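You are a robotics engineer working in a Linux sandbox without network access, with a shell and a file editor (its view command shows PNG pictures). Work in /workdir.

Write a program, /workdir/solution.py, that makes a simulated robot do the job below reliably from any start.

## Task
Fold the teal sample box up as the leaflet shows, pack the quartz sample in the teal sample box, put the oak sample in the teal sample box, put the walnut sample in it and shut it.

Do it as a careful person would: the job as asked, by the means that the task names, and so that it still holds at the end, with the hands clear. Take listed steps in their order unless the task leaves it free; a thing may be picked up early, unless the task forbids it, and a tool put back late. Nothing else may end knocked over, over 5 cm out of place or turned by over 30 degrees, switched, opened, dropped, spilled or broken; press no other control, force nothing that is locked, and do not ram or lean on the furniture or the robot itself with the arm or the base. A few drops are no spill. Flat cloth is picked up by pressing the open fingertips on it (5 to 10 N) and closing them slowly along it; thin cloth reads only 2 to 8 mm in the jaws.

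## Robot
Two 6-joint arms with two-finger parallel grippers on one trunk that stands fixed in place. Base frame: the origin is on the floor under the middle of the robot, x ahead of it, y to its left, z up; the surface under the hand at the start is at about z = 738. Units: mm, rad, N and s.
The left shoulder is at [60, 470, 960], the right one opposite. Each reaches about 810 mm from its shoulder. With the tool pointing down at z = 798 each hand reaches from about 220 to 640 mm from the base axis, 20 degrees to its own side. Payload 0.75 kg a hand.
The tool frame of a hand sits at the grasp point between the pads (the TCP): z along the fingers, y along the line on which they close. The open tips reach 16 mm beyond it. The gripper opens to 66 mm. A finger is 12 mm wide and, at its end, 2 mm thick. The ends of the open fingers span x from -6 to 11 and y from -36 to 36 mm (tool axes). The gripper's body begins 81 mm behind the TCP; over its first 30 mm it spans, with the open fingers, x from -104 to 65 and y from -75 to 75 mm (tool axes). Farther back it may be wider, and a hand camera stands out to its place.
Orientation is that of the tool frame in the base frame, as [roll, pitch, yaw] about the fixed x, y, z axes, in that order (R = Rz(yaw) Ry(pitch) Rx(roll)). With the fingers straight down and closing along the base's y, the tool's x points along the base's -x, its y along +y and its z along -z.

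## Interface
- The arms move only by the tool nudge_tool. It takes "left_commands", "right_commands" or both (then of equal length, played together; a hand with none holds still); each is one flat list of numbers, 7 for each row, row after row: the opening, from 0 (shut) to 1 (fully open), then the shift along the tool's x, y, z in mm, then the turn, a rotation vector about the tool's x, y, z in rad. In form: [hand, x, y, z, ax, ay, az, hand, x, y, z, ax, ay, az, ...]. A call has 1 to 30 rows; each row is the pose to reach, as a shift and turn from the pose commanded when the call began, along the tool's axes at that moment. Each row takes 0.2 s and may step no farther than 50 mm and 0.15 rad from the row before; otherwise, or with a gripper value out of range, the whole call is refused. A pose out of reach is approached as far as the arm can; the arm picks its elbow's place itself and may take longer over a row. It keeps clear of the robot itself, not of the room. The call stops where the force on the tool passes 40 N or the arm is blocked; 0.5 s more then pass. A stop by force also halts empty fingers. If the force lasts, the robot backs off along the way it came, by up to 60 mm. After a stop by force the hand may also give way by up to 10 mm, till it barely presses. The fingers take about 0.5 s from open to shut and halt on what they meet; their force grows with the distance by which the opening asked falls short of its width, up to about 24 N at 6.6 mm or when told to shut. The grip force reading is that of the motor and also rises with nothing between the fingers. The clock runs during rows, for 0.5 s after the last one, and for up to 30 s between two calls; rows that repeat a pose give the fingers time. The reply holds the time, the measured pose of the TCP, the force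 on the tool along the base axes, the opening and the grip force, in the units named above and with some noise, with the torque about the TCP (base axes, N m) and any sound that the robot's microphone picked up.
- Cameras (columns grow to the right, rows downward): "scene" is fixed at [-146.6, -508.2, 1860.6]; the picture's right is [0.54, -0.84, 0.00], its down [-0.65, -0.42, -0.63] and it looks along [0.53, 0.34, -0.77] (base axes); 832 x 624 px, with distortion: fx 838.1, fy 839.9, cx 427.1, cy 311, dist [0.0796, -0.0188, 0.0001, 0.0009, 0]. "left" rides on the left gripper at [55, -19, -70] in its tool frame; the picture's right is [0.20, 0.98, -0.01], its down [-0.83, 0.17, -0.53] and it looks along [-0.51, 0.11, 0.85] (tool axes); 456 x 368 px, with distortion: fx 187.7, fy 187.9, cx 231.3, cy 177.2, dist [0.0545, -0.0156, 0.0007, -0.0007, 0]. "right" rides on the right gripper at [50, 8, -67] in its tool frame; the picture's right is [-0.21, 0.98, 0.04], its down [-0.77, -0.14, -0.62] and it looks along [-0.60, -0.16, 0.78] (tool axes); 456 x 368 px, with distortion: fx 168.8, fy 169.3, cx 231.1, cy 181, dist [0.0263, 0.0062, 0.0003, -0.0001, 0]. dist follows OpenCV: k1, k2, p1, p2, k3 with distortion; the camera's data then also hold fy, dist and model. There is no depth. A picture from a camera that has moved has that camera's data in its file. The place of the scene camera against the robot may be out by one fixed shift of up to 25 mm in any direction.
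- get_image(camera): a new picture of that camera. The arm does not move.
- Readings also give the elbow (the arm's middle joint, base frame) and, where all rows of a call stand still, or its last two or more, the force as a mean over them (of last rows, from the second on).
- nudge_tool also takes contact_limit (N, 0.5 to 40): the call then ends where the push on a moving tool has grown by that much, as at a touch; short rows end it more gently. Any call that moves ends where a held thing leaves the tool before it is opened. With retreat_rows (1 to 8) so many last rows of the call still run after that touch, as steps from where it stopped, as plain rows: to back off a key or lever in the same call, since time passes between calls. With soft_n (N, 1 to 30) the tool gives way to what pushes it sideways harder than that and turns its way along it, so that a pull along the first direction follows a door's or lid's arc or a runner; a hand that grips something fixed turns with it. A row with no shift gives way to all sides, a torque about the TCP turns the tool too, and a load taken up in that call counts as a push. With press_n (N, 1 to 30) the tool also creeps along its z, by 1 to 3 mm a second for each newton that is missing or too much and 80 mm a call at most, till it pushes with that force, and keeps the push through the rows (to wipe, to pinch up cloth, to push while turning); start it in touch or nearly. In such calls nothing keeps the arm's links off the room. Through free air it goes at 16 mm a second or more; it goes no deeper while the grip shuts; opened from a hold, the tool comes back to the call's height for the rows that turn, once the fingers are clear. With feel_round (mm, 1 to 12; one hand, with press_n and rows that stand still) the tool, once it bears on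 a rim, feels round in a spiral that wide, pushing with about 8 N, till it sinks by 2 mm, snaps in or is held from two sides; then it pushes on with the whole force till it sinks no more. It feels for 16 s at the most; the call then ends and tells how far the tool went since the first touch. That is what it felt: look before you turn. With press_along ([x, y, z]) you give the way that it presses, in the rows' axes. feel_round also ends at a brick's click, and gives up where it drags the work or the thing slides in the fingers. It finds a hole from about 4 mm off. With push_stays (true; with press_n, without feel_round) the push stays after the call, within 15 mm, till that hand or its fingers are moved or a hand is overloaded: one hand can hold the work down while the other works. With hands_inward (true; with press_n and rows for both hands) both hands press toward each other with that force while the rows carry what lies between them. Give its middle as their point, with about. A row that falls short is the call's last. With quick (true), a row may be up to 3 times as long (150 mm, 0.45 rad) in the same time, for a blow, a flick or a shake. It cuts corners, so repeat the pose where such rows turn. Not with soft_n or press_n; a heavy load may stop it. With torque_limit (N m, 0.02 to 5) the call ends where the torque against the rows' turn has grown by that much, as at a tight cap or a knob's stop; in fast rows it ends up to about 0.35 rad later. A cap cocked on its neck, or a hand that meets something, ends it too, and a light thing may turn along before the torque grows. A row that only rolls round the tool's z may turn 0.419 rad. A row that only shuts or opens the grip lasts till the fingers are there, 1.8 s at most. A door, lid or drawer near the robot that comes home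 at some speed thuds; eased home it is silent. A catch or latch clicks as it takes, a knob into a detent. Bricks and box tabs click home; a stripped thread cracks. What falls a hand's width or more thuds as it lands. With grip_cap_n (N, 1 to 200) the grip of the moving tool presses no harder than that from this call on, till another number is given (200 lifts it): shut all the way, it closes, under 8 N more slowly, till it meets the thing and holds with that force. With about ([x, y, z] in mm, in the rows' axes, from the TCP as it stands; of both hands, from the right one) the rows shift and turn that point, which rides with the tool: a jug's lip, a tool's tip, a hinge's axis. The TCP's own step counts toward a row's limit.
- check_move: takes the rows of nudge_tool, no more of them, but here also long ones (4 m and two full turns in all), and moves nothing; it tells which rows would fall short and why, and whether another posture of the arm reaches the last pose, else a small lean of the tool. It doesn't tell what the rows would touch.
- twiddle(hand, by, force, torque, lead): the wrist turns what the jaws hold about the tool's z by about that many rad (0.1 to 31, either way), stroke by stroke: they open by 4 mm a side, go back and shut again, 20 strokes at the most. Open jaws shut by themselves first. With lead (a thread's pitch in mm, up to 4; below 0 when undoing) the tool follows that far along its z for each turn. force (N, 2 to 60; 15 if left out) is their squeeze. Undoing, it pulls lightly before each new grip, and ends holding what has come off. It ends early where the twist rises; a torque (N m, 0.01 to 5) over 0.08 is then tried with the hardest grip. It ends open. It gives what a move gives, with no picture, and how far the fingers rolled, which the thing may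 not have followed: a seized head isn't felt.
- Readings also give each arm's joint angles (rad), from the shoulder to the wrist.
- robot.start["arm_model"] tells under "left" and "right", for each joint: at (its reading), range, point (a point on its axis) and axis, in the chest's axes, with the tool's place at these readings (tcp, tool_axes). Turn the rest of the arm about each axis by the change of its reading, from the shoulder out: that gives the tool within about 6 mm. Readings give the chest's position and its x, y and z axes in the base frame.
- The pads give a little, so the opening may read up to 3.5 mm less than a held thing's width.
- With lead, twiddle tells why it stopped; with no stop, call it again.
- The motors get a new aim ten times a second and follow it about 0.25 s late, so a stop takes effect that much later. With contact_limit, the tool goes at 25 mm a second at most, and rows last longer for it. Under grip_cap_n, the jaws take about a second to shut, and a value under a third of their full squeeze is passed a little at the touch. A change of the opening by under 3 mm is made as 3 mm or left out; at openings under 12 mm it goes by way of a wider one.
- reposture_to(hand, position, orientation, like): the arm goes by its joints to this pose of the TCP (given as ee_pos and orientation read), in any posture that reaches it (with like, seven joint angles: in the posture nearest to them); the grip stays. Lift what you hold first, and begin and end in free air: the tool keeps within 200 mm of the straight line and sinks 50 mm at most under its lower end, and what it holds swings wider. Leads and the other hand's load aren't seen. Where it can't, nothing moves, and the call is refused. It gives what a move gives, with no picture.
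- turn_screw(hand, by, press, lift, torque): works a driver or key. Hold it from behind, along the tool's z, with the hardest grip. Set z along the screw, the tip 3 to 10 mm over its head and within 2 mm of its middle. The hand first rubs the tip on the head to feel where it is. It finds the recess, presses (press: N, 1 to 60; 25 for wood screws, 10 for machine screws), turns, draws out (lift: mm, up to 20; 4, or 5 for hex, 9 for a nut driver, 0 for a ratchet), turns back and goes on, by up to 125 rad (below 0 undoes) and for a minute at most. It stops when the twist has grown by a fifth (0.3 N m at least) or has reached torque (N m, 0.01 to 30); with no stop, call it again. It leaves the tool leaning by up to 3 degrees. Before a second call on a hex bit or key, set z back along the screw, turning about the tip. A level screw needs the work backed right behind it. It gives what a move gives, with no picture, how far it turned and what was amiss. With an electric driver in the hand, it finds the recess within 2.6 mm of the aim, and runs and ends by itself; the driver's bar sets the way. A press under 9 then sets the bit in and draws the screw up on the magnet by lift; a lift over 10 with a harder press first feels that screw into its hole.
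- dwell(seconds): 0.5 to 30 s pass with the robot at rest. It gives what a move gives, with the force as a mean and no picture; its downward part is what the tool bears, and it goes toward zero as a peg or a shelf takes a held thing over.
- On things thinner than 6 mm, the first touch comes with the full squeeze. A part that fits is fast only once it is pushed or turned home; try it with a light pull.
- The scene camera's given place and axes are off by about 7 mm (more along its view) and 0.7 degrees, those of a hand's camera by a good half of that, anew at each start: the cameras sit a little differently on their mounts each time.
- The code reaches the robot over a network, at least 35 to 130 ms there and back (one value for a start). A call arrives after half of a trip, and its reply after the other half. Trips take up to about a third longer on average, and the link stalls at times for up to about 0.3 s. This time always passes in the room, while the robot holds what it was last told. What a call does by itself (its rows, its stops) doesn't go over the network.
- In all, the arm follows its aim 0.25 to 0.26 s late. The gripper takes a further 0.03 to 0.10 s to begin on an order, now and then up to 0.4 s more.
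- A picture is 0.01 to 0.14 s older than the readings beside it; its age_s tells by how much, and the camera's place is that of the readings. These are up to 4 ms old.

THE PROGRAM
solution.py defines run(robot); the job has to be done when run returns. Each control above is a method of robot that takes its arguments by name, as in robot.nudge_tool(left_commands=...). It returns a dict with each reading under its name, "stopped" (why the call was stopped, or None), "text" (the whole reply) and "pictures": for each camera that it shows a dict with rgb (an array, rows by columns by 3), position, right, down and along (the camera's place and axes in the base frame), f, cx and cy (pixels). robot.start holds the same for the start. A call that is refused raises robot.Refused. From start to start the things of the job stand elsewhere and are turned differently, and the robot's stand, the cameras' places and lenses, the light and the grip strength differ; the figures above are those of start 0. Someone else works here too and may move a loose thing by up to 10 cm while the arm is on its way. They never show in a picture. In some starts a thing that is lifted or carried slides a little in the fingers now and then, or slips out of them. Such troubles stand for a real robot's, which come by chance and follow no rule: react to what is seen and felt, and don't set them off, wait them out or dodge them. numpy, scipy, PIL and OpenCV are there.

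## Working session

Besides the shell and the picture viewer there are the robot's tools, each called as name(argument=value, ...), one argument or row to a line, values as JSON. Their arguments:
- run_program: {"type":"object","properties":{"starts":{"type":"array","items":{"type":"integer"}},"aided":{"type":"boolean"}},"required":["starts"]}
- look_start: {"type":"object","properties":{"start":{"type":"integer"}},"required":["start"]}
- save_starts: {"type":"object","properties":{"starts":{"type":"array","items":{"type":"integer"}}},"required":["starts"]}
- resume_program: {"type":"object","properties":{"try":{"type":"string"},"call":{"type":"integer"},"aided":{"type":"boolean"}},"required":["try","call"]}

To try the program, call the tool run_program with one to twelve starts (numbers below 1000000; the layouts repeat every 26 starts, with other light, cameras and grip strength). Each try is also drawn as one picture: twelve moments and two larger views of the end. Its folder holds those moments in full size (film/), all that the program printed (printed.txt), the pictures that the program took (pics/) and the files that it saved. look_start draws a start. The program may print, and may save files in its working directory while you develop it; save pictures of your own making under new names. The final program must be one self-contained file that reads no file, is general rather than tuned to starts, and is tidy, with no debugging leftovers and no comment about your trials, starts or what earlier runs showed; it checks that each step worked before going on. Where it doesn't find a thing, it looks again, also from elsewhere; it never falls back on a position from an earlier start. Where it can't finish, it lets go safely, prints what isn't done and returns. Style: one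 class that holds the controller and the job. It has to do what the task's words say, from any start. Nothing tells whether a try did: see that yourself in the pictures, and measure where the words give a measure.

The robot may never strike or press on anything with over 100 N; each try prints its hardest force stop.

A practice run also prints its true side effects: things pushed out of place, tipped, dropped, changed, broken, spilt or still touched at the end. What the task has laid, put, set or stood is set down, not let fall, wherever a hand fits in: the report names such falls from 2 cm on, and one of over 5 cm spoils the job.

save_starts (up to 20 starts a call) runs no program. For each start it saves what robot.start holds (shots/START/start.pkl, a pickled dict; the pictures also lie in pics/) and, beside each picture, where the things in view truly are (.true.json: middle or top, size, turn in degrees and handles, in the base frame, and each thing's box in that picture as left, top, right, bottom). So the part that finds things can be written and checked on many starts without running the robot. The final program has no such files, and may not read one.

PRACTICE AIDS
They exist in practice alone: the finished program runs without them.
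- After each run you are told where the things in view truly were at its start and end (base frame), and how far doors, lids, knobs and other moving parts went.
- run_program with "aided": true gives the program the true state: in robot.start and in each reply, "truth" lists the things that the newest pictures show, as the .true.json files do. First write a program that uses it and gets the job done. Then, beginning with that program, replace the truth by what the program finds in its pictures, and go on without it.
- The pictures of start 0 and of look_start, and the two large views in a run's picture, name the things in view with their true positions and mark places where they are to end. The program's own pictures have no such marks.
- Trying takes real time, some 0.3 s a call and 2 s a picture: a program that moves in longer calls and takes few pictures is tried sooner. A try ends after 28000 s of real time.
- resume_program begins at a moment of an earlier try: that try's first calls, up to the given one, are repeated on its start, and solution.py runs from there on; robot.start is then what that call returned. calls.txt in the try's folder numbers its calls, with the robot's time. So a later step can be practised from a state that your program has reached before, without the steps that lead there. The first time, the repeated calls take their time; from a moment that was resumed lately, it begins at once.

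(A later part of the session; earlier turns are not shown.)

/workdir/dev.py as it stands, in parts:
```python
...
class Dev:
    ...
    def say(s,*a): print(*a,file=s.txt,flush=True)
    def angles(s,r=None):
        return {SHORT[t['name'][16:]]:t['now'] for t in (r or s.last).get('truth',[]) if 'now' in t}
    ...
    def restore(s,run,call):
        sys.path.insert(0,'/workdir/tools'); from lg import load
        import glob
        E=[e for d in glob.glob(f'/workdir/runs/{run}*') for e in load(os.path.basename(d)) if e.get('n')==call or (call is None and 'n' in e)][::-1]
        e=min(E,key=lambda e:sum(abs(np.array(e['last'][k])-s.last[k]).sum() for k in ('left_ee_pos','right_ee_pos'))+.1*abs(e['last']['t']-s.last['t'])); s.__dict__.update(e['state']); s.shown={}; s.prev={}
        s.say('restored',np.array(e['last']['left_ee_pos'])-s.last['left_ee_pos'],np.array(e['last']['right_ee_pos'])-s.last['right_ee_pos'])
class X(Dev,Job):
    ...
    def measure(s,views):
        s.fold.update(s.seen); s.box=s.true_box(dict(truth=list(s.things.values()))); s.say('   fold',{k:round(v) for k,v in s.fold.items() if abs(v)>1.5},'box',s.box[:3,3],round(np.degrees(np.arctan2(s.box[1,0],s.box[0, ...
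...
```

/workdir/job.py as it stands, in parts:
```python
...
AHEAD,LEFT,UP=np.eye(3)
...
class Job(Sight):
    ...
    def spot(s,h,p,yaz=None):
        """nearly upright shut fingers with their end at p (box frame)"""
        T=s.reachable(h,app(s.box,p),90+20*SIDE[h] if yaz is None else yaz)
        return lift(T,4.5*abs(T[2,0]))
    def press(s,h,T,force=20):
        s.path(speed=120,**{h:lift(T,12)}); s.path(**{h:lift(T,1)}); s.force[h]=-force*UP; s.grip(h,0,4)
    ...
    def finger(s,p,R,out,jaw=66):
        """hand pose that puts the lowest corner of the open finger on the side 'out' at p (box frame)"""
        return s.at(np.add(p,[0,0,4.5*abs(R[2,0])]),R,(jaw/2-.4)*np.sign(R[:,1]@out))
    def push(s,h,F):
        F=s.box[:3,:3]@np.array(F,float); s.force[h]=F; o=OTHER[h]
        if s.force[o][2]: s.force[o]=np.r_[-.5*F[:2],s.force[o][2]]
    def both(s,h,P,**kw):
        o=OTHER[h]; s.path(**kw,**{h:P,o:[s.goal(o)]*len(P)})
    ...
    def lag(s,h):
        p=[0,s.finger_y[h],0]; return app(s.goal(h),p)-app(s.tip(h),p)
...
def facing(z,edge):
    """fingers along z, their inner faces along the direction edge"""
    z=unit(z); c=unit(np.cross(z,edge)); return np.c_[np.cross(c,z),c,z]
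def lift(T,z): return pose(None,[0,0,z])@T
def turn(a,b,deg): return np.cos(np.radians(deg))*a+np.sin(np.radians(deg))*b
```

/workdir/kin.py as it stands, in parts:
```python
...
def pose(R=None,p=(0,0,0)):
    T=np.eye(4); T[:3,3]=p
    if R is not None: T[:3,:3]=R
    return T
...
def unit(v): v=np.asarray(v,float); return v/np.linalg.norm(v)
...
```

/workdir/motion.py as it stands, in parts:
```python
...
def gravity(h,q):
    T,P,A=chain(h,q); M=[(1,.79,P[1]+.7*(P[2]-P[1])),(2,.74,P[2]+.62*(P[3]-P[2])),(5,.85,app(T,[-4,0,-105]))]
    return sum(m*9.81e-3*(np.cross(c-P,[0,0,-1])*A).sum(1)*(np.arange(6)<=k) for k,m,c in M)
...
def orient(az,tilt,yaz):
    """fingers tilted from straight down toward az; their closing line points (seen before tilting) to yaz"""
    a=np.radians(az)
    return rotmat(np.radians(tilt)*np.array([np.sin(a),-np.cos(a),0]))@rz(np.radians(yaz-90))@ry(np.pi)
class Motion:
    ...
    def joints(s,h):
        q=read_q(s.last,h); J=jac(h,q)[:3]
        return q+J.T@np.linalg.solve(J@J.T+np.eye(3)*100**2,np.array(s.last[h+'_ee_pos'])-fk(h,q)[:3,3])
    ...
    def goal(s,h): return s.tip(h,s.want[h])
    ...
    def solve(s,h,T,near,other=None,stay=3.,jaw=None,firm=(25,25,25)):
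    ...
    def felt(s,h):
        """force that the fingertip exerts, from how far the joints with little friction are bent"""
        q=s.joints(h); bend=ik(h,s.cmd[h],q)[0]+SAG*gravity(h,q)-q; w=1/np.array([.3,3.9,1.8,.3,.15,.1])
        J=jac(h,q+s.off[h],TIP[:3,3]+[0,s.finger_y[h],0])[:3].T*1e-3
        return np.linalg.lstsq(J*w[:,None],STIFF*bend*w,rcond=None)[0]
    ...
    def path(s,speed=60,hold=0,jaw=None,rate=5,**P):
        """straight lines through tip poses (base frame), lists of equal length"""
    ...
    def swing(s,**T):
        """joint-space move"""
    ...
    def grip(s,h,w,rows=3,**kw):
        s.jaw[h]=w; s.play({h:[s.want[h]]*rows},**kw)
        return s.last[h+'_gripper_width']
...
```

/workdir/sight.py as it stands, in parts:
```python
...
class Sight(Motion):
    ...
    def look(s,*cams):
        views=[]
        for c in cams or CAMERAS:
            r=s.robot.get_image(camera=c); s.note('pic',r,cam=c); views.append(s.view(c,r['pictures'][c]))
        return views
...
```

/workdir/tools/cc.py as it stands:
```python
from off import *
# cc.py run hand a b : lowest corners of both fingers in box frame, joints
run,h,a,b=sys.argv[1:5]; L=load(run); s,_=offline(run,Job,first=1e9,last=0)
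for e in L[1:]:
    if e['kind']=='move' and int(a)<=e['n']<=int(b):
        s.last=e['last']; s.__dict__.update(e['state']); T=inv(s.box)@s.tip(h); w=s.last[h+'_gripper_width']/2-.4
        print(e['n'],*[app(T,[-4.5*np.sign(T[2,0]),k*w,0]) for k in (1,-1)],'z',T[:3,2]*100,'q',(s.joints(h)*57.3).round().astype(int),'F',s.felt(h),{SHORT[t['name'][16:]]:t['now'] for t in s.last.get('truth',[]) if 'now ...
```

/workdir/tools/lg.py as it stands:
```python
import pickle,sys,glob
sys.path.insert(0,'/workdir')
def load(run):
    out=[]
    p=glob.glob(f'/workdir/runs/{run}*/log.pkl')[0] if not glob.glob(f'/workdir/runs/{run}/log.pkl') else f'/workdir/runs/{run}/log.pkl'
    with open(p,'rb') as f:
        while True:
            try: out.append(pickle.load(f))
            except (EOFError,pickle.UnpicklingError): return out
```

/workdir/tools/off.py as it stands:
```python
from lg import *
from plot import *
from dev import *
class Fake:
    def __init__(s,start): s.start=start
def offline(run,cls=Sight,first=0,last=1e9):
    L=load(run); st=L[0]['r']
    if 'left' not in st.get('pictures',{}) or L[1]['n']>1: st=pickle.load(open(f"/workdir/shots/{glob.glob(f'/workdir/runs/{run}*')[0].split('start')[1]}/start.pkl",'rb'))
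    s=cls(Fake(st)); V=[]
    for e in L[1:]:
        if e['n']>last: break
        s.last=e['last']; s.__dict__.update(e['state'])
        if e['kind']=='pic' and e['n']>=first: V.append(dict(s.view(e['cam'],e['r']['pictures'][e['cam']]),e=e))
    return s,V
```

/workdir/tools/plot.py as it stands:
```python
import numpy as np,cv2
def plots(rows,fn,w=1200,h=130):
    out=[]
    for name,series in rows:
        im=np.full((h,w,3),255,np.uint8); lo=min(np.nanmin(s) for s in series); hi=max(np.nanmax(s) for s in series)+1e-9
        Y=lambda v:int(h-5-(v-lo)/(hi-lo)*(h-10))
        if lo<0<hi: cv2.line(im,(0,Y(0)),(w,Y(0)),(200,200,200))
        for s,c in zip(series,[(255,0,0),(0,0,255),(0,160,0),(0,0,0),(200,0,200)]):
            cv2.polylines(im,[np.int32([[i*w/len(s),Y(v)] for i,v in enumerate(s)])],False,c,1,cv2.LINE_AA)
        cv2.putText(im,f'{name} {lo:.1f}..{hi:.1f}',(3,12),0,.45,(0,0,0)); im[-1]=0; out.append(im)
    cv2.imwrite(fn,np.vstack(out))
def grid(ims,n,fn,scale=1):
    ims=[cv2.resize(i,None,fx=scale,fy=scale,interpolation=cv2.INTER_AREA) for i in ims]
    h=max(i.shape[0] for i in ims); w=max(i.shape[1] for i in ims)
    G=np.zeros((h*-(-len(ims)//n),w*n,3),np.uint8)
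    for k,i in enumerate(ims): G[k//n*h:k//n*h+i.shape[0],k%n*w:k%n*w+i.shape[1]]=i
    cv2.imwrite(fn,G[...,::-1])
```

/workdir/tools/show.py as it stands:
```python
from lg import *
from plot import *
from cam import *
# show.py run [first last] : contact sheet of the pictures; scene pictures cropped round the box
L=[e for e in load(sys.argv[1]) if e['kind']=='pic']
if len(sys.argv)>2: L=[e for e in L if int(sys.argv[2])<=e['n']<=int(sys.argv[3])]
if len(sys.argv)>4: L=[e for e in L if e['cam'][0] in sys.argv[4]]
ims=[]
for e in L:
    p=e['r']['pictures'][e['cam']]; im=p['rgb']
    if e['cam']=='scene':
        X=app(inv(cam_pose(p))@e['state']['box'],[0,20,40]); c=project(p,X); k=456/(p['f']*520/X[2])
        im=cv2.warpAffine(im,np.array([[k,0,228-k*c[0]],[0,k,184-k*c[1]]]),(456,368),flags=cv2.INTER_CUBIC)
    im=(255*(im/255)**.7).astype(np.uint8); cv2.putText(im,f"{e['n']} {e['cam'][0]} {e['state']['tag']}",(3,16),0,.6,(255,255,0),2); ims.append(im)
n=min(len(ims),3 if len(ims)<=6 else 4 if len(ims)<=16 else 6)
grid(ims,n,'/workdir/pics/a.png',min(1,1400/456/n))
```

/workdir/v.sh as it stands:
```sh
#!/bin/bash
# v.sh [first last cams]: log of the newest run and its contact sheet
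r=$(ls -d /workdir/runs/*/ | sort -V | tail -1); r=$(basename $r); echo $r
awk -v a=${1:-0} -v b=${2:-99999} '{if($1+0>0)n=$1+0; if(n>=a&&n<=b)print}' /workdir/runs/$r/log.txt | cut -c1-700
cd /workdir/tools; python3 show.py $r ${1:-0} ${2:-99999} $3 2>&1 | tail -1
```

```bash
cd /workdir
cat > solution.py <<'E'
import sys; sys.path.insert(0,'/workdir')
from dev import *
@guarded
def run(s):
    s.restore('034',80); s.quiet=1; s.fold={n:0. for n in PANELS}; s.finger_y={h:0. for h in HANDS}; s.measure(s.look('scene'))
    h,o='right','left'; out=AHEAD; c=np.array([91.5,-70,0])
    s.jaw={h:66.,o:0.}; P=s.spot(o,[-50,-40,1.5],90+75*SIDE[h]); was=0
    for k,lean,side in ((1,14,43),(1,5,43),(1,-3,43),(-1,14,43),(-1,5,43),(-1,-3,43),(-1,5,32),(-1,-3,28),(-1,-10,25)):
        R=rx(np.radians(side))@facing(turn(-UP,-out,lean),k*LEFT); s.finger_y[h]=32.6*np.sign(R[:,1]@out)
        at=lambda a,r,z=0:s.finger(c+(51+r)*turn(out,UP,a)+z*UP,R,out)
        if not was: s.swing(**{o:lift(P,80),h:at(0,7,70)}); s.press(o,P)
        elif was!=k: s.path(speed=120,**{h:pose(None,[-40,-100,120])@s.goal(h)}); s.swing(**{h:pose(None,[-40,-100,50])@at(0,7,70)}); s.path(speed=120,**{h:at(0,7,70)})
        was=k
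        rep=f'k {k} lean {lean} side {side}:'
        for n in range(2):
            try: s.path(speed=120,**{h:at(0,7,12)})
            except Halt as e: rep+=str(e); break
            s.measure(s.look('scene',h)); s.path(speed=25,**{h:[at(0,6,1),at(0,3,-2),at(0,0,-2)]})
            s.push(h,-11*out-2*UP); s.both(h,[at(0,-1,-2)],hold=2); D=pose(None,-s.lag(h)); z0=app(s.tip(h),[0,s.finger_y[h],0])[2]
            s.push(h,-11*out+1.5*UP); rep+=' |'
            for a,p in ((4,11),(9,11),(9,9.5),(9,8),(9,6.5),(9,5),(9,3.5)):
                s.push(h,-p*out+1.5*UP); s.both(h,[D@at(a,-1,-2)],speed=10); b=s.angles().get('Rs',0)
                slip=app(s.tip(h),[0,s.finger_y[h],0])[2]-z0-np.sin(np.radians(b))*51
                if slip>3: rep+=' X'; break
                rep+=' %.0f/%.1f,%.0f'%(b,-s.felt(h)[0],s.felt(h)[1])
            s.push(h,0*UP); s.both(h,[at(a,15,0)])
        s.say(s.calls,rep)
E
```

```text
(no output)
```

resume_program(
  try="034_start19",
  call=56,
  aided=true,
)

```text
start 19: the program ran to its end; ended at 112 s after 23 calls; force stops 1, the hardest at 40 N; side effects: sample box is still touched; picture: runs/042_start19/film.png
truly, at the start (base frame, mm): teal sample box middle [288.0, -67.0, 750.0], turned 15.0 degrees; quartz sample middle [581.0, -213.0, 759.0], turned -159.0 degrees; teal sample box inside top [288.0, -65.0, 752.0], turned 15.0 degrees; oak sample middle [245.0, -330.0, 759.0], turned 161.0 degrees; walnut sample middle [474.0, -443.0, 759.0], turned 27.0 degrees; teal sample box right side middle [402.0, -37.0, 750.0], turned to 0.0 degrees (shut 90.0, open 0.0); teal sample box right back ear middle [370.0, 81.0, 750.0], turned to 0.0 degrees (shut 90.0, open 0.0); teal sample box back wall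 middle [257.0, 51.0, 750.0], turned to -0.0 degrees (shut 90.0, open 0.0); teal sample box right front ear middle [433.0, -156.0, 750.0], turned to -0.0 degrees (shut 90.0, open 0.0); teal sample box front wall middle [319.0, -185.0, 750.0], turned to -0.0 degrees (shut 90.0, open 0.0); teal sample box left side middle [175.0, -97.0, 750.0], turned to 0.0 degrees (shut 90.0, open 0.0); teal sample box right lid wing middle [330.0, 195.0, 750.0], turned to 0.0 degrees (shut 90.0, open 0.0); teal sample box wall top middle [327.0, -213.0, 750.0], turned to -0.0 degrees (shut 90.0, open 0.0); teal sample box lid middle [227.0, 165.0, 750.0], turned to 0.0 degrees (shut 90.0, open 0.0); teal sample box inner wall middle [334.0, -241.0, 750.0], turned to 0.0 degrees (shut 90.0, open 0.0); teal sample box left front ear middle [206.0, -215.0, 750.0], turned to -0.0 degrees (shut 90.0, open 0.0)
truly, at the end (base frame, mm): teal sample box middle [420.0, 13.0, 750.0], turned 9.0 degrees; quartz sample middle [581.0, -213.0, 759.0], turned -159.0 degrees; teal sample box inside top [420.0, 15.0, 752.0], turned 9.0 degrees; oak sample middle [245.0, -330.0, 759.0], turned 161.0 degrees; walnut sample middle [474.0, -443.0, 759.0], turned 27.0 degrees; teal sample box left side middle [304.0, -4.0, 750.0], turned to 0.0 degrees (shut 90.0, open 0.0); teal sample box front wall middle [438.0, -108.0, 750.0], turned to 0.0 degrees (shut 90.0, open 0.0); teal sample box wall top middle [442.0, -136.0, 750.0], turned to 0.2 degrees (shut 90.0, open 0.0); teal sample box right front ear middle [554.0, -91.0, 750.0], turned to 0.1 degrees (shut 90.0, open 0.0); teal sample box inner wall middle [447.0, -164.0, 751.0], turned to -0.0 degrees (shut 90.0, open 0.0); teal sample box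 left front ear middle [323.0, -125.0, 750.0], turned to 0.0 degrees (shut 90.0, open 0.0); teal sample box right side middle [536.0, 30.0, 750.0], turned to 0.0 degrees (shut 90.0, open 0.0); teal sample box left back ear middle [286.0, 116.0, 750.0], turned to 0.0 degrees (shut 90.0, open 0.0); teal sample box back wall middle [402.0, 134.0, 750.0], turned to -0.0 degrees (shut 90.0, open 0.0); teal sample box right back ear middle [518.0, 151.0, 750.0], turned to 0.0 degrees (shut 90.0, open 0.0); teal sample box left lid wing middle [278.0, 237.0, 750.0], turned to 0.1 degrees (shut 90.0, open 0.0)
truly, parts that move: teal sample box right side turns from 90 (shut) to 0 (open) degrees: 0 at the start, 0 to 0 on the way, 0 at the end; teal sample box right back ear turns from 90 (shut) to 0 (open) degrees: 0 at the start, 0 to 0 on the way, 0 at the end; teal sample box back wall turns from 90 (shut) to 0 (open) degrees: -0 at the start, -0 to -0 on the way, -0 at the end; teal sample box right front ear turns from 90 (shut) to 0 (open) degrees: -0 at the start, -0 to 0.1 on the way, 0.1 at the end; teal sample box front wall turns from 90 (shut) to 0 (open) degrees: -0 at the start, -0 to -0 on the way, 0 at the end; teal sample box left side turns from 90 (shut) to 0 (open) degrees: 0 at the start, 0 to 0 on the way, 0 at the end; teal sample box right lid wing turns from 90 (shut) to 0 (open) degrees: 0 at the start, 0 to 0.1 on the way, 0 at the end; teal sample box wall top turns from 90 (shut) to 0 (open) degrees: -0 at the start, -0 to 0.2 on the way, 0.2 at the end
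```

```bash
cd /workdir && ./v.sh | grep -v fold; grep MARK runs/034_start19/log.txt
```

```text
042_start19
restored [ 26.8 -14.6 -10. ] [32.5  9.6 -0.8]
102  L(-82 -23 1.1|0 0 0|w0 F0 -1 -9) R(44 -91 23.1|0 0 0|w66 F0 0 -2) bx=1 by=1 byaw=1 !stopped in row 3 (right hand): the force on the tool passed its limit at 40 N (the readings are from after the stop); the commanded pose is now the measured one
9999 EXC Halt('stopped in row 3 (right hand): the force on the tool passed its limit at 40 N (the readings are from after the stop); the commanded pose is now the measured one') [('run', 18), ('path', 122), ('play', 102)]
56 MARK
110 MARK
```

```bash
cd /workdir && sed -i "s/restore('034',80)/restore('034',56)/" solution.py
```

```text
(no output)
```

resume_program(
  try="034_start19",
  call=56,
  aided=true,
)

```text
start 19: the program ran to its end; ended at 307 s after 204 calls; force stops 0; side effects: sample box is still touched; picture: runs/043_start19/film.png
truly, at the start (base frame, mm): teal sample box middle [288.0, -67.0, 750.0], turned 15.0 degrees; quartz sample middle [581.0, -213.0, 759.0], turned -159.0 degrees; teal sample box inside top [288.0, -65.0, 752.0], turned 15.0 degrees; oak sample middle [245.0, -330.0, 759.0], turned 161.0 degrees; walnut sample middle [474.0, -443.0, 759.0], turned 27.0 degrees; teal sample box right side middle [402.0, -37.0, 750.0], turned to 0.0 degrees (shut 90.0, open 0.0); teal sample box right back ear middle [370.0, 81.0, 750.0], turned to 0.0 degrees (shut 90.0, open 0.0); teal sample box back wall middle [257.0, 51.0, 750.0], turned to -0.0 degrees (shut 90.0, open 0.0); teal sample box right front ear middle [433.0, -156.0, 750.0], turned to -0.0 degrees (shut 90.0, open 0.0); teal sample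 box front wall middle [319.0, -185.0, 750.0], turned to -0.0 degrees (shut 90.0, open 0.0); teal sample box left side middle [175.0, -97.0, 750.0], turned to 0.0 degrees (shut 90.0, open 0.0); teal sample box right lid wing middle [330.0, 195.0, 750.0], turned to 0.0 degrees (shut 90.0, open 0.0); teal sample box wall top middle [327.0, -213.0, 750.0], turned to -0.0 degrees (shut 90.0, open 0.0); teal sample box lid middle [227.0, 165.0, 750.0], turned to 0.0 degrees (shut 90.0, open 0.0); teal sample box inner wall middle [334.0, -241.0, 750.0], turned to 0.0 degrees (shut 90.0, open 0.0); teal sample box left front ear middle [206.0, -215.0, 750.0], turned to -0.0 degrees (shut 90.0, open 0.0)
truly, at the end (base frame, mm): teal sample box middle [398.0, -7.0, 750.0], turned -6.0 degrees; quartz sample middle [578.0, -202.0, 759.0], turned -164.0 degrees; teal sample box inside top [398.0, -5.0, 752.0], turned -6.0 degrees; oak sample middle [245.0, -330.0, 759.0], turned 161.0 degrees; walnut sample middle [474.0, -443.0, 759.0], turned 27.0 degrees; teal sample box right front ear middle [500.0, -141.0, 759.0], turned to 0.2 degrees (shut 90.0, open 0.0); teal sample box right side middle [513.0, -20.0, 759.0], turned to 18.8 degrees (shut 90.0, open 0.0); teal sample box left side middle [282.0, 5.0, 750.0], turned to 0.0 degrees (shut 90.0, open 0.0); teal sample box front wall middle [385.0, -129.0, 750.0], turned to 0.1 degrees (shut 90.0, open 0.0); teal sample box left front ear middle [269.0, -116.0, 750.0], turned to 0.1 degrees (shut 90.0, open 0.0); teal sample box wall top middle [382.0, -157.0, 750.0], turned to 0.2 degrees (shut 90.0, open 0.0); teal sample box inner wall middle [379.0, -186.0, 751.0], turned to -0.0 degrees (shut 90.0, open 0.0);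 teal sample box back wall middle [411.0, 114.0, 750.0], turned to 0.0 degrees (shut 90.0, open 0.0); teal sample box left back ear middle [295.0, 126.0, 750.0], turned to 0.0 degrees (shut 90.0, open 0.0); teal sample box right back ear middle [526.0, 102.0, 759.0], turned to 0.0 degrees (shut 90.0, open 0.0); leaflet middle [719.0, 68.0, 882.0], turned -83.0 degrees
truly, parts that move: teal sample box right side turns from 90 (shut) to 0 (open) degrees: 0 at the start, 0 to 38.8 on the way, 18.8 at the end; teal sample box right back ear turns from 90 (shut) to 0 (open) degrees: 0 at the start, 0 to 0.1 on the way, 0 at the end; teal sample box back wall turns from 90 (shut) to 0 (open) degrees: -0 at the start, -0 to -0 on the way, 0 at the end; teal sample box right front ear turns from 90 (shut) to 0 (open) degrees: -0 at the start, -0 to 0.2 on the way, 0.2 at the end; teal sample box front wall turns from 90 (shut) to 0 (open) degrees: -0 at the start, -0 to 0.1 on the way, 0.1 at the end; teal sample box left side turns from 90 (shut) to 0 (open) degrees: 0 at the start, 0 to 0 on the way, 0 at the end; teal sample box right lid wing turns from 90 (shut) to 0 (open) degrees: 0 at the start, 0 to 0 on the way, 0 at the end; teal sample box wall top turns from 90 (shut) to 0 (open) degrees: -0 at the start, -0 to 0.2 on the way, 0.2 at the end
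```

```bash
cd /workdir && ./v.sh | grep -v fold
```

```text
043_start19
restored [ 0.2  0.1 -0.4] [0.2 0.  0.1]
77 k 1 lean 14 side 43: | -0/-0.6,1 X | 0/-0.8,2 X
92 k 1 lean 5 side 43: | X | -0/-0.5,1 X
108 k 1 lean -3 side 43: | -0/-0.7,2 X | -0/-0.8,2 X
131 k -1 lean 14 side 43: | 11/3.4,7 13/3.9,7 13/3.4,6 13/1.8,6 X | -0/-0.6,0 X
156 k -1 lean 5 side 43: | 11/3.6,8 15/4.2,7 15/2.1,8 14/1.5,7 12/0.6,7 X | 15/3.7,8 20/3.1,9 21/2.5,8 20/1.1,7 20/0.3,7 19/-0.2,6 X
182 k -1 lean -3 side 43: | 20/-0.4,12 23/-0.9,12 23/-1.6,11 23/-1.7,10 23/-3.1,9 22/-2.3,7 X | 21/-1.7,13 25/-1.7,13 25/-1.4,11 25/-1.3,10 24/-0.8,7 24/-1.0,6 23/-2.0,5
208 k -1 lean 5 side 32: | 27/3.3,8 31/2.8,8 31/1.0,8 31/0.3,7 29/1.0,5 29/0.2,4 28/-0.7,4 | 34/2.7,9 38/2.2,9 39/0.4,9 38/0.5,7 37/-0.2,6 36/1.1,4 36/-0.4,3
234 k -1 lean -3 side 28: | 33/-1.8,12 37/-0.4,11 37/-1.8,10 36/-1.8,9 36/-0.8,7 34/-0.1,5 34/-1.2,4 | 34/0.4,10 38/0.7,9 39/-0.8,9 38/-0.2,7 38/-1.3,7 35/0.2,4 33/0.4,3
260 k -1 lean -10 side 25: | 30/-1.1,11 35/-0.2,10 35/-0.2,8 35/-1.0,8 35/-1.9,7 31/0.4,4 19/-1.6,2 | 30/-1.4,11 34/-0.6,10 34/-1.1,9 34/-1.0,8 33/-1.2,7 33/-2.3,6 19/-1.7,3
```

```bash
cd /workdir/tools && python3 cc.py 043 right 60 68 Rs; python3 cc.py 043 right 93 99 Rs;  python3 cc.py 043 right 112 123 Rs; python3 cc.py 043 right 183 190 Rs; cd ..; ./v.sh 112 135 >/dev/null
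```

```text
60 [152.5 -73.3  70. ] [ 89.1 -83.9  81.2] z [-23.7  66.2 -71.1] q [ 25  61  43  47  78 100] F [0.9 0.6 0.7] {'Rs': 0.0}
61 [152.5 -73.3  70. ] [ 89.1 -83.9  81.2] z [-23.7  66.2 -71.1] q [ 25  61  43  47  78 100] F [0.9 0.6 0.7] {'Rs': 0.0}
62 [151.8 -73.8  12.6] [ 88.5 -84.2  24.2] z [-24.   66.  -71.2] q [25 67 43 48 74 97] F [ 1.8  1.8 -0. ] {'Rs': 0.0}
65 [148.2 -74.8   5.6] [ 84.7 -85.8  15.8] z [-22.9  65.1 -72.4] q [26 66 46 47 72 94] F [-1.   0.7 -1.7] {'Rs': 0.0}
66 [119.5 -62.9   5. ] [ 57.6 -78.1  18.7] z [-31.3  62.5 -71.6] q [28 65 47 47 75 94] F [-1.7  3.8 -4.5] {'Rs': -0.0}
67 [ 81.1 -42.2   7.2] [ 20.1 -59.7  22. ] z [-34.8  62.7 -69.7] q [31 61 57 50 72 91] F [0.6 1.4 0.4] {'Rs': -0.0}
68 [ 81.1 -41.7  10.6] [ 20.  -59.2  25.2] z [-34.6  62.9 -69.6] q [31 60 57 50 72 91] F [ 0.6  1.4 -0.2] {'Rs': -0.0}
93 [149.6 -71.9  13.8] [ 84.5 -71.8  13.5] z [  0.4  67.5 -73.8] q [29 55 68 54 49 87] F [ 1.   1.  -2.4] {'Rs': -0.0}
96 [150.1 -76.    6.8] [ 85.2 -72.8   4.4] z [  6.   65.2 -75.6] q [29 54 71 53 44 87] F [ 0.5  2.2 -2.8] {'Rs': 0.0}
97 [127.3 -67.9   4.4] [ 62.1 -68.7   4.5] z [ -0.9  65.3 -75.7] q [30 53 73 54 47 86] F [ -0.5   7.8 -12.4] {'Rs': -0.0}
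98 [ 91.5 -44.6   4.3] [ 26.5 -48.9   4.9] z [ -5.1  67.8 -73.3] q [33 51 78 59 46 81] F [ 0.7  2.  -0. ] {'Rs': -0.0}
99 [ 89.5 -43.5   8.2] [ 24.4 -47.5   8.7] z [ -4.9  68.2 -73. ] q [34 51 78 59 45 81] F [-0.1  0.5  1.3] {'Rs': -0.0}
112 [ 86.4 -81.2  79.7] [150.2 -71.9  70.2] z [-20.4  67.7 -70.7] q [ 26  58  48  48  73 -81] F [0.9 0.8 0.3] {'Rs': 0.0}
113 [ 84.1 -83.5  24.1] [147.5 -72.9  13.4] z [-23.1  66.4 -71.1] q [ 26  65  46  48  72 -84] F [-0.1 -0.1 -0.3] {'Rs': 0.0}
116 [ 82.7 -85.3  12.1] [146.  -74.5   1. ] z [-23.9  66.4 -70.9] q [ 26  66  46  49  72 -85] F [-0.2  1.1 -0.8] {'Rs': 0.0}
117 [ 76.8 -90.9  15.3] [139.7 -79.2   2.3] z [-26.8  65.8 -70.3] q [ 26  66  47  49  73 -85] F [-5.8  6.7 -8.3] {'Rs': 0.8}
118 [ 73.8 -95.2  24. ] [136.4 -82.5  11.1] z [-27.8  65.6 -70.2] q [ 26  64  49  49  74 -86] F [-3.4  7.3 -5.8] {'Rs': 10.8}
119 [ 72.5 -96.4  25.8] [135.1 -83.6  13. ] z [-27.6  65.6 -70.3] q [ 26  63  50  49  74 -87] F [-3.9  7.1 -5.3] {'Rs': 13.3}
120 [ 72.2 -96.2  25.8] [134.9 -84.   13. ] z [-27.2  65.6 -70.5] q [ 26  63  51  49  73 -86] F [-3.4  6.2 -3.4] {'Rs': 13.2}
121 [ 72.2 -96.1  25.8] [135. -84.  13.] z [-27.1  65.6 -70.5] q [ 26  63  51  49  73 -86] F [-1.8  6.3 -3.3] {'Rs': 13.2}
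122 [ 55.3 -78.3  24.9] [117.5 -64.   11.7] z [-29.9  64.7 -70.1] q [ 28  63  51  49  73 -86] F [ 0.2 -0.6  1.1] {'Rs': 0.1}
123 [ 93.  -84.7  21.5] [156.7 -75.2  11.1] z [-21.7  67.1 -70.9] q [ 26  66  43  48  72 -83] F [0.4 0.4 0.2] {'Rs': 0.1}
183 [ 85.3 -76.2  14.8] [150.4 -73.9  13.2] z [ -4.2  59.2 -80.5] q [ 30  51  72  45  48 -84] F [-1.  -0.2 -5.2] {'Rs': 9.4}
186 [ 80.  -78.5   5.4] [144.9 -75.7   0.5] z [ -8.5  52.8 -84.5] q [ 30  53  69  39  52 -77] F [ 0.5  1.6 -0.9] {'Rs': 9.4}
187 [ 75.  -81.9  10.5] [139.8 -78.4   4.2] z [-10.9  52.5 -84.4] q [ 30  52  69  39  53 -77] F [ -3.6   8.9 -12.6] {'Rs': 13.5}
188 [ 71.3 -83.5  21.6] [136.1 -79.6  15.2] z [-11.5  52.9 -84.1] q [ 30  50  71  40  54 -77] F [ -3.3   7.5 -11. ] {'Rs': 26.7}
189 [ 69.4 -84.1  25. ] [134.1 -80.1  18.3] z [-11.9  52.9 -84. ] q [ 30  50  71  40  54 -77] F [ -2.8   8.  -12.8] {'Rs': 30.7}
190 [ 69.3 -84.3  25.3] [134.  -80.2  18.7] z [-12.   52.9 -84. ] q [ 30  50  71  40  54 -77] F [ -1.    8.2 -13.4] {'Rs': 31.1}
```

```bash
cd /workdir/tools && cat > bb.py <<'E'
from off import *
run,h,a,b=sys.argv[1:5]; L=load(run); s,_=offline(run,Job,first=1e9,last=0)
for e in L[1:]:
    if e['kind']=='move' and int(a)<=e['n']<=int(b):
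        s.last=e['last']; s.__dict__.update(e['state']); q=s.joints(h); bend=ik(h,s.cmd[h],q)[0]+SAG*gravity(h,q)-q
        tau=-jac(h,q).T@np.r_[np.array(s.last[h+'_ft_force'])*1e-3,s.last[h+'_wrist_torque']]
        J=jac(h,q+s.off[h],TIP[:3,3]+[0,s.finger_y[h],0])[:3].T*1e-3
        with np.printoptions(precision=2): print(e['n'],'K*bend',STIFF*bend,'read',tau,'asked',J@s.pushing[h],'q-want',((q-s.want[h])*1e3).round())
E
python3 bb.py 043 right 113 122; python3 bb.py 043 right 186 189
```

```text
113 K*bend [ 0.02  8.78 -5.35 -0.1   0.04  0.07] read [-1.95 -0.57 -2.5   0.33 -2.86  0.01] asked [0. 0. 0. 0. 0. 0.] q-want [  2. -11.  17.   1.  -4. -10.]
116 K*bend [ 0.59 -5.18  2.97  0.11 -0.01  0.01] read [ 1.04 -0.83  0.71  0.06  1.56 -0.  ] asked [0. 0. 0. 0. 0. 0.] q-want [-5. -1. -6.  1.  1. -4.]
117 K*bend [ 5.61 -0.25  4.66 -0.07  0.96  0.08] read [ 7.67  2.67  5.98 -0.1   6.04  0.11] asked [ 4.34  3.27  3.36 -0.16  2.35  0.09] q-want [-12.  -7.   1.   1.  34.  -2.]
118 K*bend [ 4.84 -5.01  8.01  0.57  0.42  0.  ] read [6.38 1.19 5.16 0.05 5.84 0.09] asked [4.3  1.04 2.26 0.29 2.4  0.01] q-want [ -8.   2. -19.  -2.  50.  -1.]
119 K*bend [ 4.98 -5.04  6.23  0.6   0.57  0.08] read [5.75 0.2  4.06 0.22 5.   0.09] asked [4.29 1.03 2.28 0.28 2.4  0.01] q-want [ -9.   2. -11.  -2.  46.  -9.]
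120 K*bend [ 4.34 -3.67  3.67  0.64  0.51  0.03] read [ 5.78 -0.52  3.82  0.34  4.95  0.09] asked [3.7  0.76 1.92 0.26 2.08 0.  ] q-want [-9. -4. -1. -3. 39. -5.]
121 K*bend [ 3.75 -4.1   3.56  0.64  0.17 -0.  ] read [ 3.77 -0.93  1.72  0.59  2.86  0.05] asked [ 3.12  0.5   1.54  0.25  1.76 -0.  ] q-want [-8. -3. -2. -3. 39. -2.]
122 K*bend [-0.36 -4.31  1.61  0.1  -0.02 -0.01] read [ 1.6  -0.73  2.48 -0.19  3.22 -0.  ] asked [ 2.66  0.22  1.14  0.27  1.43 -0.01] q-want [33. -3.  5.  4. 36. -2.]
186 K*bend [ 0.59 -3.99  1.84  0.14 -0.11 -0.02] read [ 1.14 -0.5   2.58 -0.22  2.27  0.03] asked [0. 0. 0. 0. 0. 0.] q-want [-4. -4. -1. -4.  3.  5.]
187 K*bend [5.66 1.97 4.72 0.27 1.01 0.06] read [5.91 2.48 5.58 0.08 4.31 0.04] asked [4.57 3.05 3.74 0.23 2.41 0.08] q-want [-10. -14.   3.  -2.  35.   4.]
188 K*bend [ 4.85 -0.67  4.97  0.02  0.89 -0.02] read [ 5.59  2.01  6.42 -0.12  5.04  0.03] asked [4.56 0.85 2.57 0.49 2.32 0.02] q-want [ -6. -12.  -4.   4.  41.   2.]
189 K*bend [ 4.93 -0.85  4.22 -0.15  0.81  0.04] read [ 4.87  1.74  5.53 -0.17  4.37  0.02] asked [4.55 0.83 2.56 0.5  2.32 0.02] q-want [ -6. -12.  -0.   6.  43.  -0.]
```

View /workdir/pics/a.png

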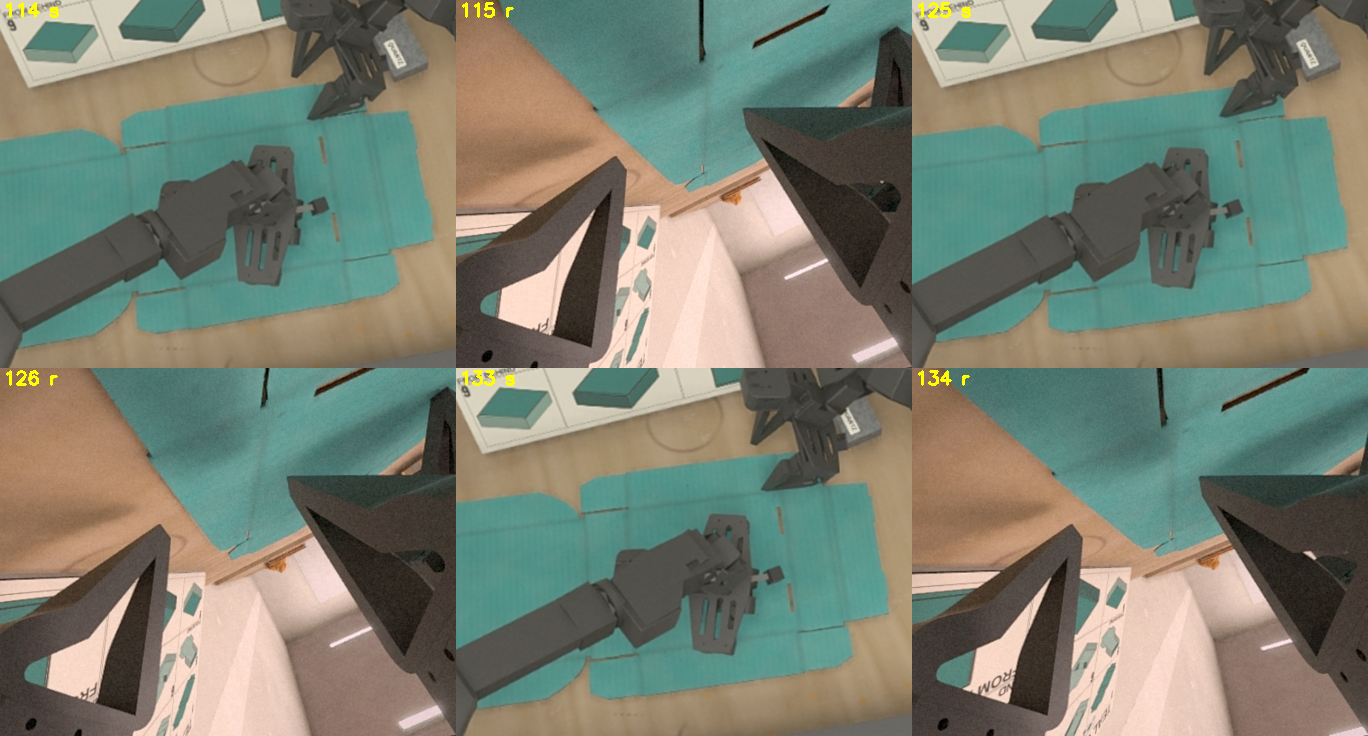

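```bash
cd /workdir/tools && sed -i "s/'read',tau,/'q',(q*57.3).round().astype(int),/" bb.py && python3 bb.py 040 right 208 210; python3 bb.py 041 right 364 367; python3 bb.py 038 right 197 199; python3 bb.py 043 right 186 193;  python3 bb.py 043 left 186 188
```

```text
208 K*bend [-0.74  5.36 -0.51  0.08 -0.46 -0.  ] q [ 60  40  89   1  53 -32] asked [0. 0. 0. 0. 0. 0.] q-want [ 6. -2. -5.  1. 16. -2.]
209 K*bend [-4.98  2.2  -0.7  -1.57 -1.61 -0.09] q [ 59  40  88   1  53 -32] asked [-4.7  -1.42 -2.69 -1.71 -1.45 -0.05] q-want [  1.   3. -16.   0.   8.   1.]
210 K*bend [-4.97  6.15  0.94 -1.52 -1.56 -0.09] q [ 59  40  88   1  53 -32] asked [-4.7   2.38 -0.81 -1.7  -1.46 -0.05] q-want [  1.   3. -15.  -0.   6.   2.]
364 K*bend [ 3.84  5.07 -0.78  0.94 -0.86 -0.03] q [35 41 85 10 51 30] asked [ 3.26  0.07 -1.21  1.2  -0.79  0.03] q-want [-5. -1. -9.  1.  5.  8.]
365 K*bend [ 3.28 -7.29 -3.33  0.76 -0.28 -0.03] q [35 41 85 10 51 30] asked [ 3.27 -1.59 -2.03  1.22 -0.78  0.04] q-want [ -3.   3.  -1.   4. -10.   8.]
366 K*bend [ 3.61 -7.05 -1.96  0.71 -0.58 -0.04] q [35 40 84 10 53 30] asked [ 3.28 -1.55 -2.01  1.24 -0.79  0.04] q-want [-4.  3. -7.  5. -2. 10.]
367 K*bend [ 3.65 -6.61 -1.66  0.84 -0.57 -0.06] q [35 39 84  9 54 31] asked [ 3.28 -1.51 -2.    1.26 -0.8   0.04] q-want [-2.  1. -9.  3. -3. 12.]
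197 K*bend [-5.9   5.56 -1.87 -2.17 -0.75  0.32] q [ 64  41  86 -18  54 168] asked [-5.11 -0.09 -1.5  -1.96 -0.63  0.05] q-want [  7.  -3.  -5.   2.   3. -29.]
198 K*bend [-5.78 -7.44 -2.8  -1.92 -0.34  0.12] q [ 64  41  86 -18  55 169] asked [-5.11 -1.76 -2.33 -2.03 -0.61  0.05] q-want [  6.   3.  -5.   1.  -4. -10.]
199 K*bend [-5.64 -7.1  -4.02 -1.79 -0.44  0.18] q [ 64  39  84 -17  58 167] asked [-5.12 -1.67 -2.31 -2.1  -0.69  0.04] q-want [  4.   2.   1.  -2.  -4. -15.]
186 K*bend [ 0.59 -3.99  1.84  0.14 -0.11 -0.02] q [ 30  53  69  39  52 -77] asked [0. 0. 0. 0. 0. 0.] q-want [-4. -4. -1. -4.  3.  5.]
187 K*bend [5.66 1.97 4.72 0.27 1.01 0.06] q [ 30  52  69  39  53 -77] asked [4.57 3.05 3.74 0.23 2.41 0.08] q-want [-10. -14.   3.  -2.  35.   4.]
188 K*bend [ 4.85 -0.67  4.97  0.02  0.89 -0.02] q [ 30  50  71  40  54 -77] asked [4.56 0.85 2.57 0.49 2.32 0.02] q-want [ -6. -12.  -4.   4.  41.   2.]
189 K*bend [ 4.93 -0.85  4.22 -0.15  0.81  0.04] q [ 30  50  71  40  54 -77] asked [4.55 0.83 2.56 0.5  2.32 0.02] q-want [ -6. -12.  -0.   6.  43.  -0.]
190 K*bend [ 4.34 -0.87  3.72 -0.21  0.44  0.06] q [ 30  50  71  40  54 -77] asked [3.93 0.59 2.15 0.45 2.   0.01] q-want [ -6. -12.  -0.   6.  44.  -3.]
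191 K*bend [ 3.63 -1.15  3.26 -0.03  0.23  0.04] q [ 30  50  71  39  54 -77] asked [3.31 0.36 1.73 0.4  1.67 0.01] q-want [ -5. -12.   0.   3.  41.  -1.]
192 K*bend [ 2.86 -1.3   1.97  0.08  0.32 -0.02] q [ 30  50  71  39  54 -76] asked [2.69 0.12 1.31 0.34 1.35 0.  ] q-want [ -3. -13.   4.   1.  30.   4.]
193 K*bend [ 2.2  -1.7   1.5   0.16  0.11 -0.02] q [ 30  50  71  39  53 -76] asked [ 2.07 -0.11  0.9   0.29  1.03 -0.01] q-want [ -3. -12.   4.  -0.  28.   4.]
186 K*bend [-1.25 17.49  5.77 -0.01  0.49 -0.02] q [ 60  54  61   0  57 136] asked [ 0.   11.81  6.24 -0.05  0.77 -0.01] q-want [17. -1.  9. -2.  6.  3.]
187 K*bend [-4.   16.78  4.72 -0.92 -0.11  0.04] q [ 60  54  60   0  57 136] asked [-2.68 11.16  5.2  -0.85  0.12  0.01] q-want [18. -1.  9. -0.  4. -0.]
188 K*bend [-3.99 16.76  4.76 -1.08 -0.1   0.02] q [ 60  54  60   0  57 136] asked [-2.68 11.16  5.2  -0.86  0.12  0.01] q-want [18. -1.  9.  2.  4.  2.]
```

```bash
cd /workdir/tools && cat > k2.py <<'E'
from off import *
D=[]
for run in ['029','031','032','034_start1','034_start3','034_start19','036','038','039','040','041','043']:
    L=load(run); s=Job.__new__(Job)
    for e in L[1:]:
        if e['kind']!='move' or e['last']['stopped']: continue
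        s.last=e['last']; s.__dict__.update(e['state'])
        for h in HANDS:
            q=s.joints(h); D.append((run,h,q,ik(h,s.cmd[h],q)[0]-q,gravity(h,q),jac(h,q),np.array(s.last[h+'_ft_force']),np.array(s.last[h+'_wrist_torque']),np.linalg.norm(s.pushing[h])))
pickle.dump(D,open('k2.pkl','wb'))
E
python3 k2.py; cat > k3.py <<'E'
import pickle,numpy as np
np.set_printoptions(linewidth=200,suppress=True,precision=2)
D=pickle.load(open('k2.pkl','rb')); print(len(D))
for name,lam in [('full',0),('full',.01),('full',.03),('full',.05),('full',.1),('pinv',0),('pinv',.05),('pinv',.1),('w.1',0),('w.2',.05),('w.3',.05)]:
    A=[];y=[];B=[];m=[]
    for run,h,q,b,g,J,F,M,p in D:
        if abs(b).max()>.2: continue
        J=J.copy(); J[:3]*=1e-3
        if name=='pinv': P=np.vstack([np.linalg.solve(j@j.T+lam**2*np.eye(3),j) for j in (J[:3],J[3:])])
        else:
            w=float(name[1:]) if name[0]=='w' else 1; J[3:]*=w; P=np.linalg.solve(J@J.T+lam**2*np.eye(6),J); P[3:]*=w
        X=-np.c_[P*b,(P*g)[:,1:5]]; A.append(X[:3]); y.append(F); B.append(X[3:]); m.append(M)
    for A_,y_,t in ((A,y,'F'),(B,m,'M')):
        A_=np.vstack(A_); y_=np.concatenate(y_); k=np.linalg.lstsq(A_,y_,rcond=None)[0]; print(name,lam,t,k,'res',(A_@k-y_).std().round(2),'of',y_.std().round(2))
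E
python3 k3.py
```

```text
2616
full 0 F [ 59.16 118.11  98.54  -4.64 -82.86   3.91   0.56   0.64   4.94   0.92] res 5.01 of 9.64
full 0 M [-7.29 -1.02 -0.39 -0.35  7.72  0.38 -0.02 -0.03 -0.11 -0.15] res 0.13 of 0.16
full 0.01 F [ 59.21 119.31  99.54  -5.43 -83.2    4.73   0.57   0.65   5.39   0.99] res 4.98 of 9.64
full 0.01 M [-7.55 -1.08 -0.42 -0.64  7.74  0.69 -0.03 -0.05 -0.16 -0.19] res 0.13 of 0.16
full 0.03 F [ 59.58 126.77 107.62  -8.61 -83.88   2.9    0.57   0.65   5.66   1.13] res 4.83 of 9.64
full 0.03 M [-7.2  -0.85 -0.15 -0.67  8.06  1.32  0.   -0.   -0.04 -0.09] res 0.13 of 0.16
full 0.05 F [ 60.41 139.21 121.94 -11.82 -83.94  -2.49   0.58   0.66   5.87   1.32] res 4.6 of 9.64
full 0.05 M [-6.96 -0.63  0.24 -0.56  8.64  2.22  0.01  0.   -0.04 -0.08] res 0.13 of 0.16
full 0.1 F [ 64.74 179.08 175.75 -20.79 -72.42 -19.54   0.62   0.66   5.5    1.71] res 4.1 of 9.64
full 0.1 M [-5.28  0.45  2.32  1.18 10.81  4.38  0.01 -0.   -0.05 -0.09] res 0.13 of 0.16
pinv 0 F [ 65.02 207.79 196.75 146.88 150.41   0.     0.58   0.59  -2.73   0.55] res 3.52 of 9.64
pinv 0 M [ 1.32 -2.75 11.3   7.66 23.28 11.71 -0.03  0.1  -0.08 -0.06] res 0.13 of 0.16
pinv 0.05 F [ 65.68 213.91 201.59 145.39 157.07  -0.     0.58   0.57  -2.4    0.53] res 3.47 of 9.64
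pinv 0.05 M [ 1.32 -2.75 11.29  7.69 23.36 11.76 -0.03  0.1  -0.08 -0.06] res 0.13 of 0.16
pinv 0.1 F [ 67.64 230.68 213.7  142.   176.83  -0.     0.61   0.52  -1.37   0.46] res 3.35 of 9.64
pinv 0.1 M [ 1.33 -2.77 11.27  7.8  23.59 11.91 -0.03  0.1  -0.08 -0.06] res 0.13 of 0.16
w.1 0 F [ 59.16 118.11  98.54  -4.64 -82.86   3.91   0.56   0.64   4.94   0.92] res 5.01 of 9.64
w.1 0 M [-7.29 -1.02 -0.39 -0.35  7.72  0.38 -0.02 -0.03 -0.11 -0.15] res 0.13 of 0.16
w.2 0.05 F [ 64.83 150.82 142.74 -22.08 -88.78 -37.44   0.59   0.65   8.43   1.58] res 4.41 of 9.64
w.2 0.05 M [-5.71 -0.8   0.57  1.88 10.98  5.72 -0.03 -0.06 -0.21 -0.24] res 0.13 of 0.16
w.3 0.05 F [ 62.32 144.78 130.88 -16.08 -88.09 -22.88   0.59   0.66   7.43   1.51] res 4.49 of 9.64
w.3 0.05 M [-6.49 -0.68  0.38  0.43  9.61  4.23 -0.01 -0.02 -0.1  -0.14] res 0.13 of 0.16
```

```bash
cd /workdir && cat > solution.py <<'E'
import sys; sys.path.insert(0,'/workdir')
from dev import *
@guarded
def run(s):
    s.restore('034',56); s.quiet=1; s.finger_y={h:0. for h in HANDS}
    h='right'; s.jaw[h]=0.; C=np.array([410,-300,s.box[2,3]]); r=unit((C-SHOULDER[h])*[1,1,0]); t=np.cross(UP,r); R=orient(0,0,115)
    s.swing(**{h:pose(R,C+80*UP)})
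    for down in (6,14):
        for a in (90,120,150,180,210,240,270):
            d=turn(r,t,a); s.path(speed=150,**{h:pose(R,C-45*d+15*UP)}); s.path(**{h:pose(R,C-45*d)})
            s.force[h]=-down*UP; s.grip(h,0,3); s.path(speed=40,**{h:pose(R,C+20*d)}); p=s.tip(h)[:3,3]; s.path(speed=30,**{h:pose(R,C+45*d)})
            m=s.tip(h)[:3,3]-p; q=s.joints(h); b=ik(h,s.cmd[h],q)[0]+SAG*gravity(h,q)-q; F=-np.array(s.last[h+'_ft_force']); J=jac(h,q+s.off[h],TIP[:3,3])[:3].T
            s.say(s.calls,down,a,'moved',np.array([m@r,m@t]),'bend',b*1e3,'read',np.array([F@r,F@t,F[2]]),'lever',(J@unit(m)).round(),(-J@UP).round())
            s.force[h]=0*UP; s.path(speed=150,**{h:pose(R,C+20*d+15*UP)})
E
```

```text
(no output)
```

resume_program(
  try="034_start19",
  call=56,
)

```text
start 19: the program ran to its end; ended at 204 s after 85 calls; force stops 0; side effects: none; picture: runs/044_start19/film.png
truly, at the start (base frame, mm): teal sample box middle [288.0, -67.0, 750.0], turned 15.0 degrees; quartz sample middle [581.0, -213.0, 759.0], turned -159.0 degrees; teal sample box inside top [288.0, -65.0, 752.0], turned 15.0 degrees; oak sample middle [245.0, -330.0, 759.0], turned 161.0 degrees; walnut sample middle [474.0, -443.0, 759.0], turned 27.0 degrees; teal sample box right side middle [402.0, -37.0, 750.0], turned to 0.0 degrees (shut 90.0, open 0.0); teal sample box right back ear middle [370.0, 81.0, 750.0], turned to 0.0 degrees (shut 90.0, open 0.0); teal sample box back wall middle [257.0, 51.0, 750.0], turned to -0.0 degrees (shut 90.0, open 0.0); teal sample box right front ear middle [433.0, -156.0, 750.0], turned to -0.0 degrees (shut 90.0, open 0.0); teal sample box front wall middle [319.0, -185.0, 750.0], turned to -0.0 degrees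 (shut 90.0, open 0.0); teal sample box left side middle [175.0, -97.0, 750.0], turned to 0.0 degrees (shut 90.0, open 0.0); teal sample box right lid wing middle [330.0, 195.0, 750.0], turned to 0.0 degrees (shut 90.0, open 0.0); teal sample box wall top middle [327.0, -213.0, 750.0], turned to -0.0 degrees (shut 90.0, open 0.0); teal sample box lid middle [227.0, 165.0, 750.0], turned to 0.0 degrees (shut 90.0, open 0.0); teal sample box inner wall middle [334.0, -241.0, 750.0], turned to 0.0 degrees (shut 90.0, open 0.0); teal sample box left front ear middle [206.0, -215.0, 750.0], turned to -0.0 degrees (shut 90.0, open 0.0)
truly, at the end (base frame, mm): teal sample box middle [406.0, 1.0, 750.0], turned 0.0 degrees; quartz sample middle [581.0, -213.0, 759.0], turned -159.0 degrees; teal sample box inside top [406.0, 2.0, 752.0], turned 0.0 degrees; oak sample middle [245.0, -330.0, 759.0], turned 161.0 degrees; walnut sample middle [474.0, -443.0, 759.0], turned 27.0 degrees; teal sample box inner wall middle [407.0, -179.0, 750.0], turned to -0.0 degrees (shut 90.0, open 0.0); teal sample box wall top middle [407.0, -151.0, 750.0], turned to 0.2 degrees (shut 90.0, open 0.0); teal sample box front wall middle [407.0, -122.0, 750.0], turned to -0.0 degrees (shut 90.0, open 0.0); teal sample box right front ear middle [524.0, -121.0, 750.0], turned to 0.0 degrees (shut 90.0, open 0.0); teal sample box left lid wing middle [297.0, 243.0, 750.0], turned to 0.1 degrees (shut 90.0, open 0.0); teal sample box lid middle [404.0, 240.0, 750.0], turned to 0.0 degrees (shut 90.0, open 0.0); teal sample box left front ear middle [290.0, -123.0, 750.0], turned to 0.0 degrees (shut 90.0, open 0.0); teal sample box lid flap middle [403.0, 352.0, 750.0], turned to 0.0 degrees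 (shut 90.0, open 0.0); teal sample box back wall middle [405.0, 123.0, 750.0], turned to -0.0 degrees (shut 90.0, open 0.0); teal sample box left back ear middle [288.0, 122.0, 750.0], turned to -0.0 degrees (shut 90.0, open 0.0); teal sample box right lid wing middle [511.0, 244.0, 750.0], turned to 0.0 degrees (shut 90.0, open 0.0)
truly, parts that move: teal sample box right side turns from 90 (shut) to 0 (open) degrees: 0 at the start, 0 to 0 on the way, 0 at the end; teal sample box right back ear turns from 90 (shut) to 0 (open) degrees: 0 at the start, 0 to 0 on the way, 0 at the end; teal sample box back wall turns from 90 (shut) to 0 (open) degrees: -0 at the start, -0 to -0 on the way, -0 at the end; teal sample box right front ear turns from 90 (shut) to 0 (open) degrees: -0 at the start, -0 to -0 on the way, 0 at the end; teal sample box front wall turns from 90 (shut) to 0 (open) degrees: -0 at the start, -0 to -0 on the way, -0 at the end; teal sample box left side turns from 90 (shut) to 0 (open) degrees: 0 at the start, 0 to 0 on the way, 0 at the end; teal sample box right lid wing turns from 90 (shut) to 0 (open) degrees: 0 at the start, 0 to 0 on the way, 0 at the end; teal sample box wall top turns from 90 (shut) to 0 (open) degrees: -0 at the start, -0 to 0.2 on the way, 0.2 at the end
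```

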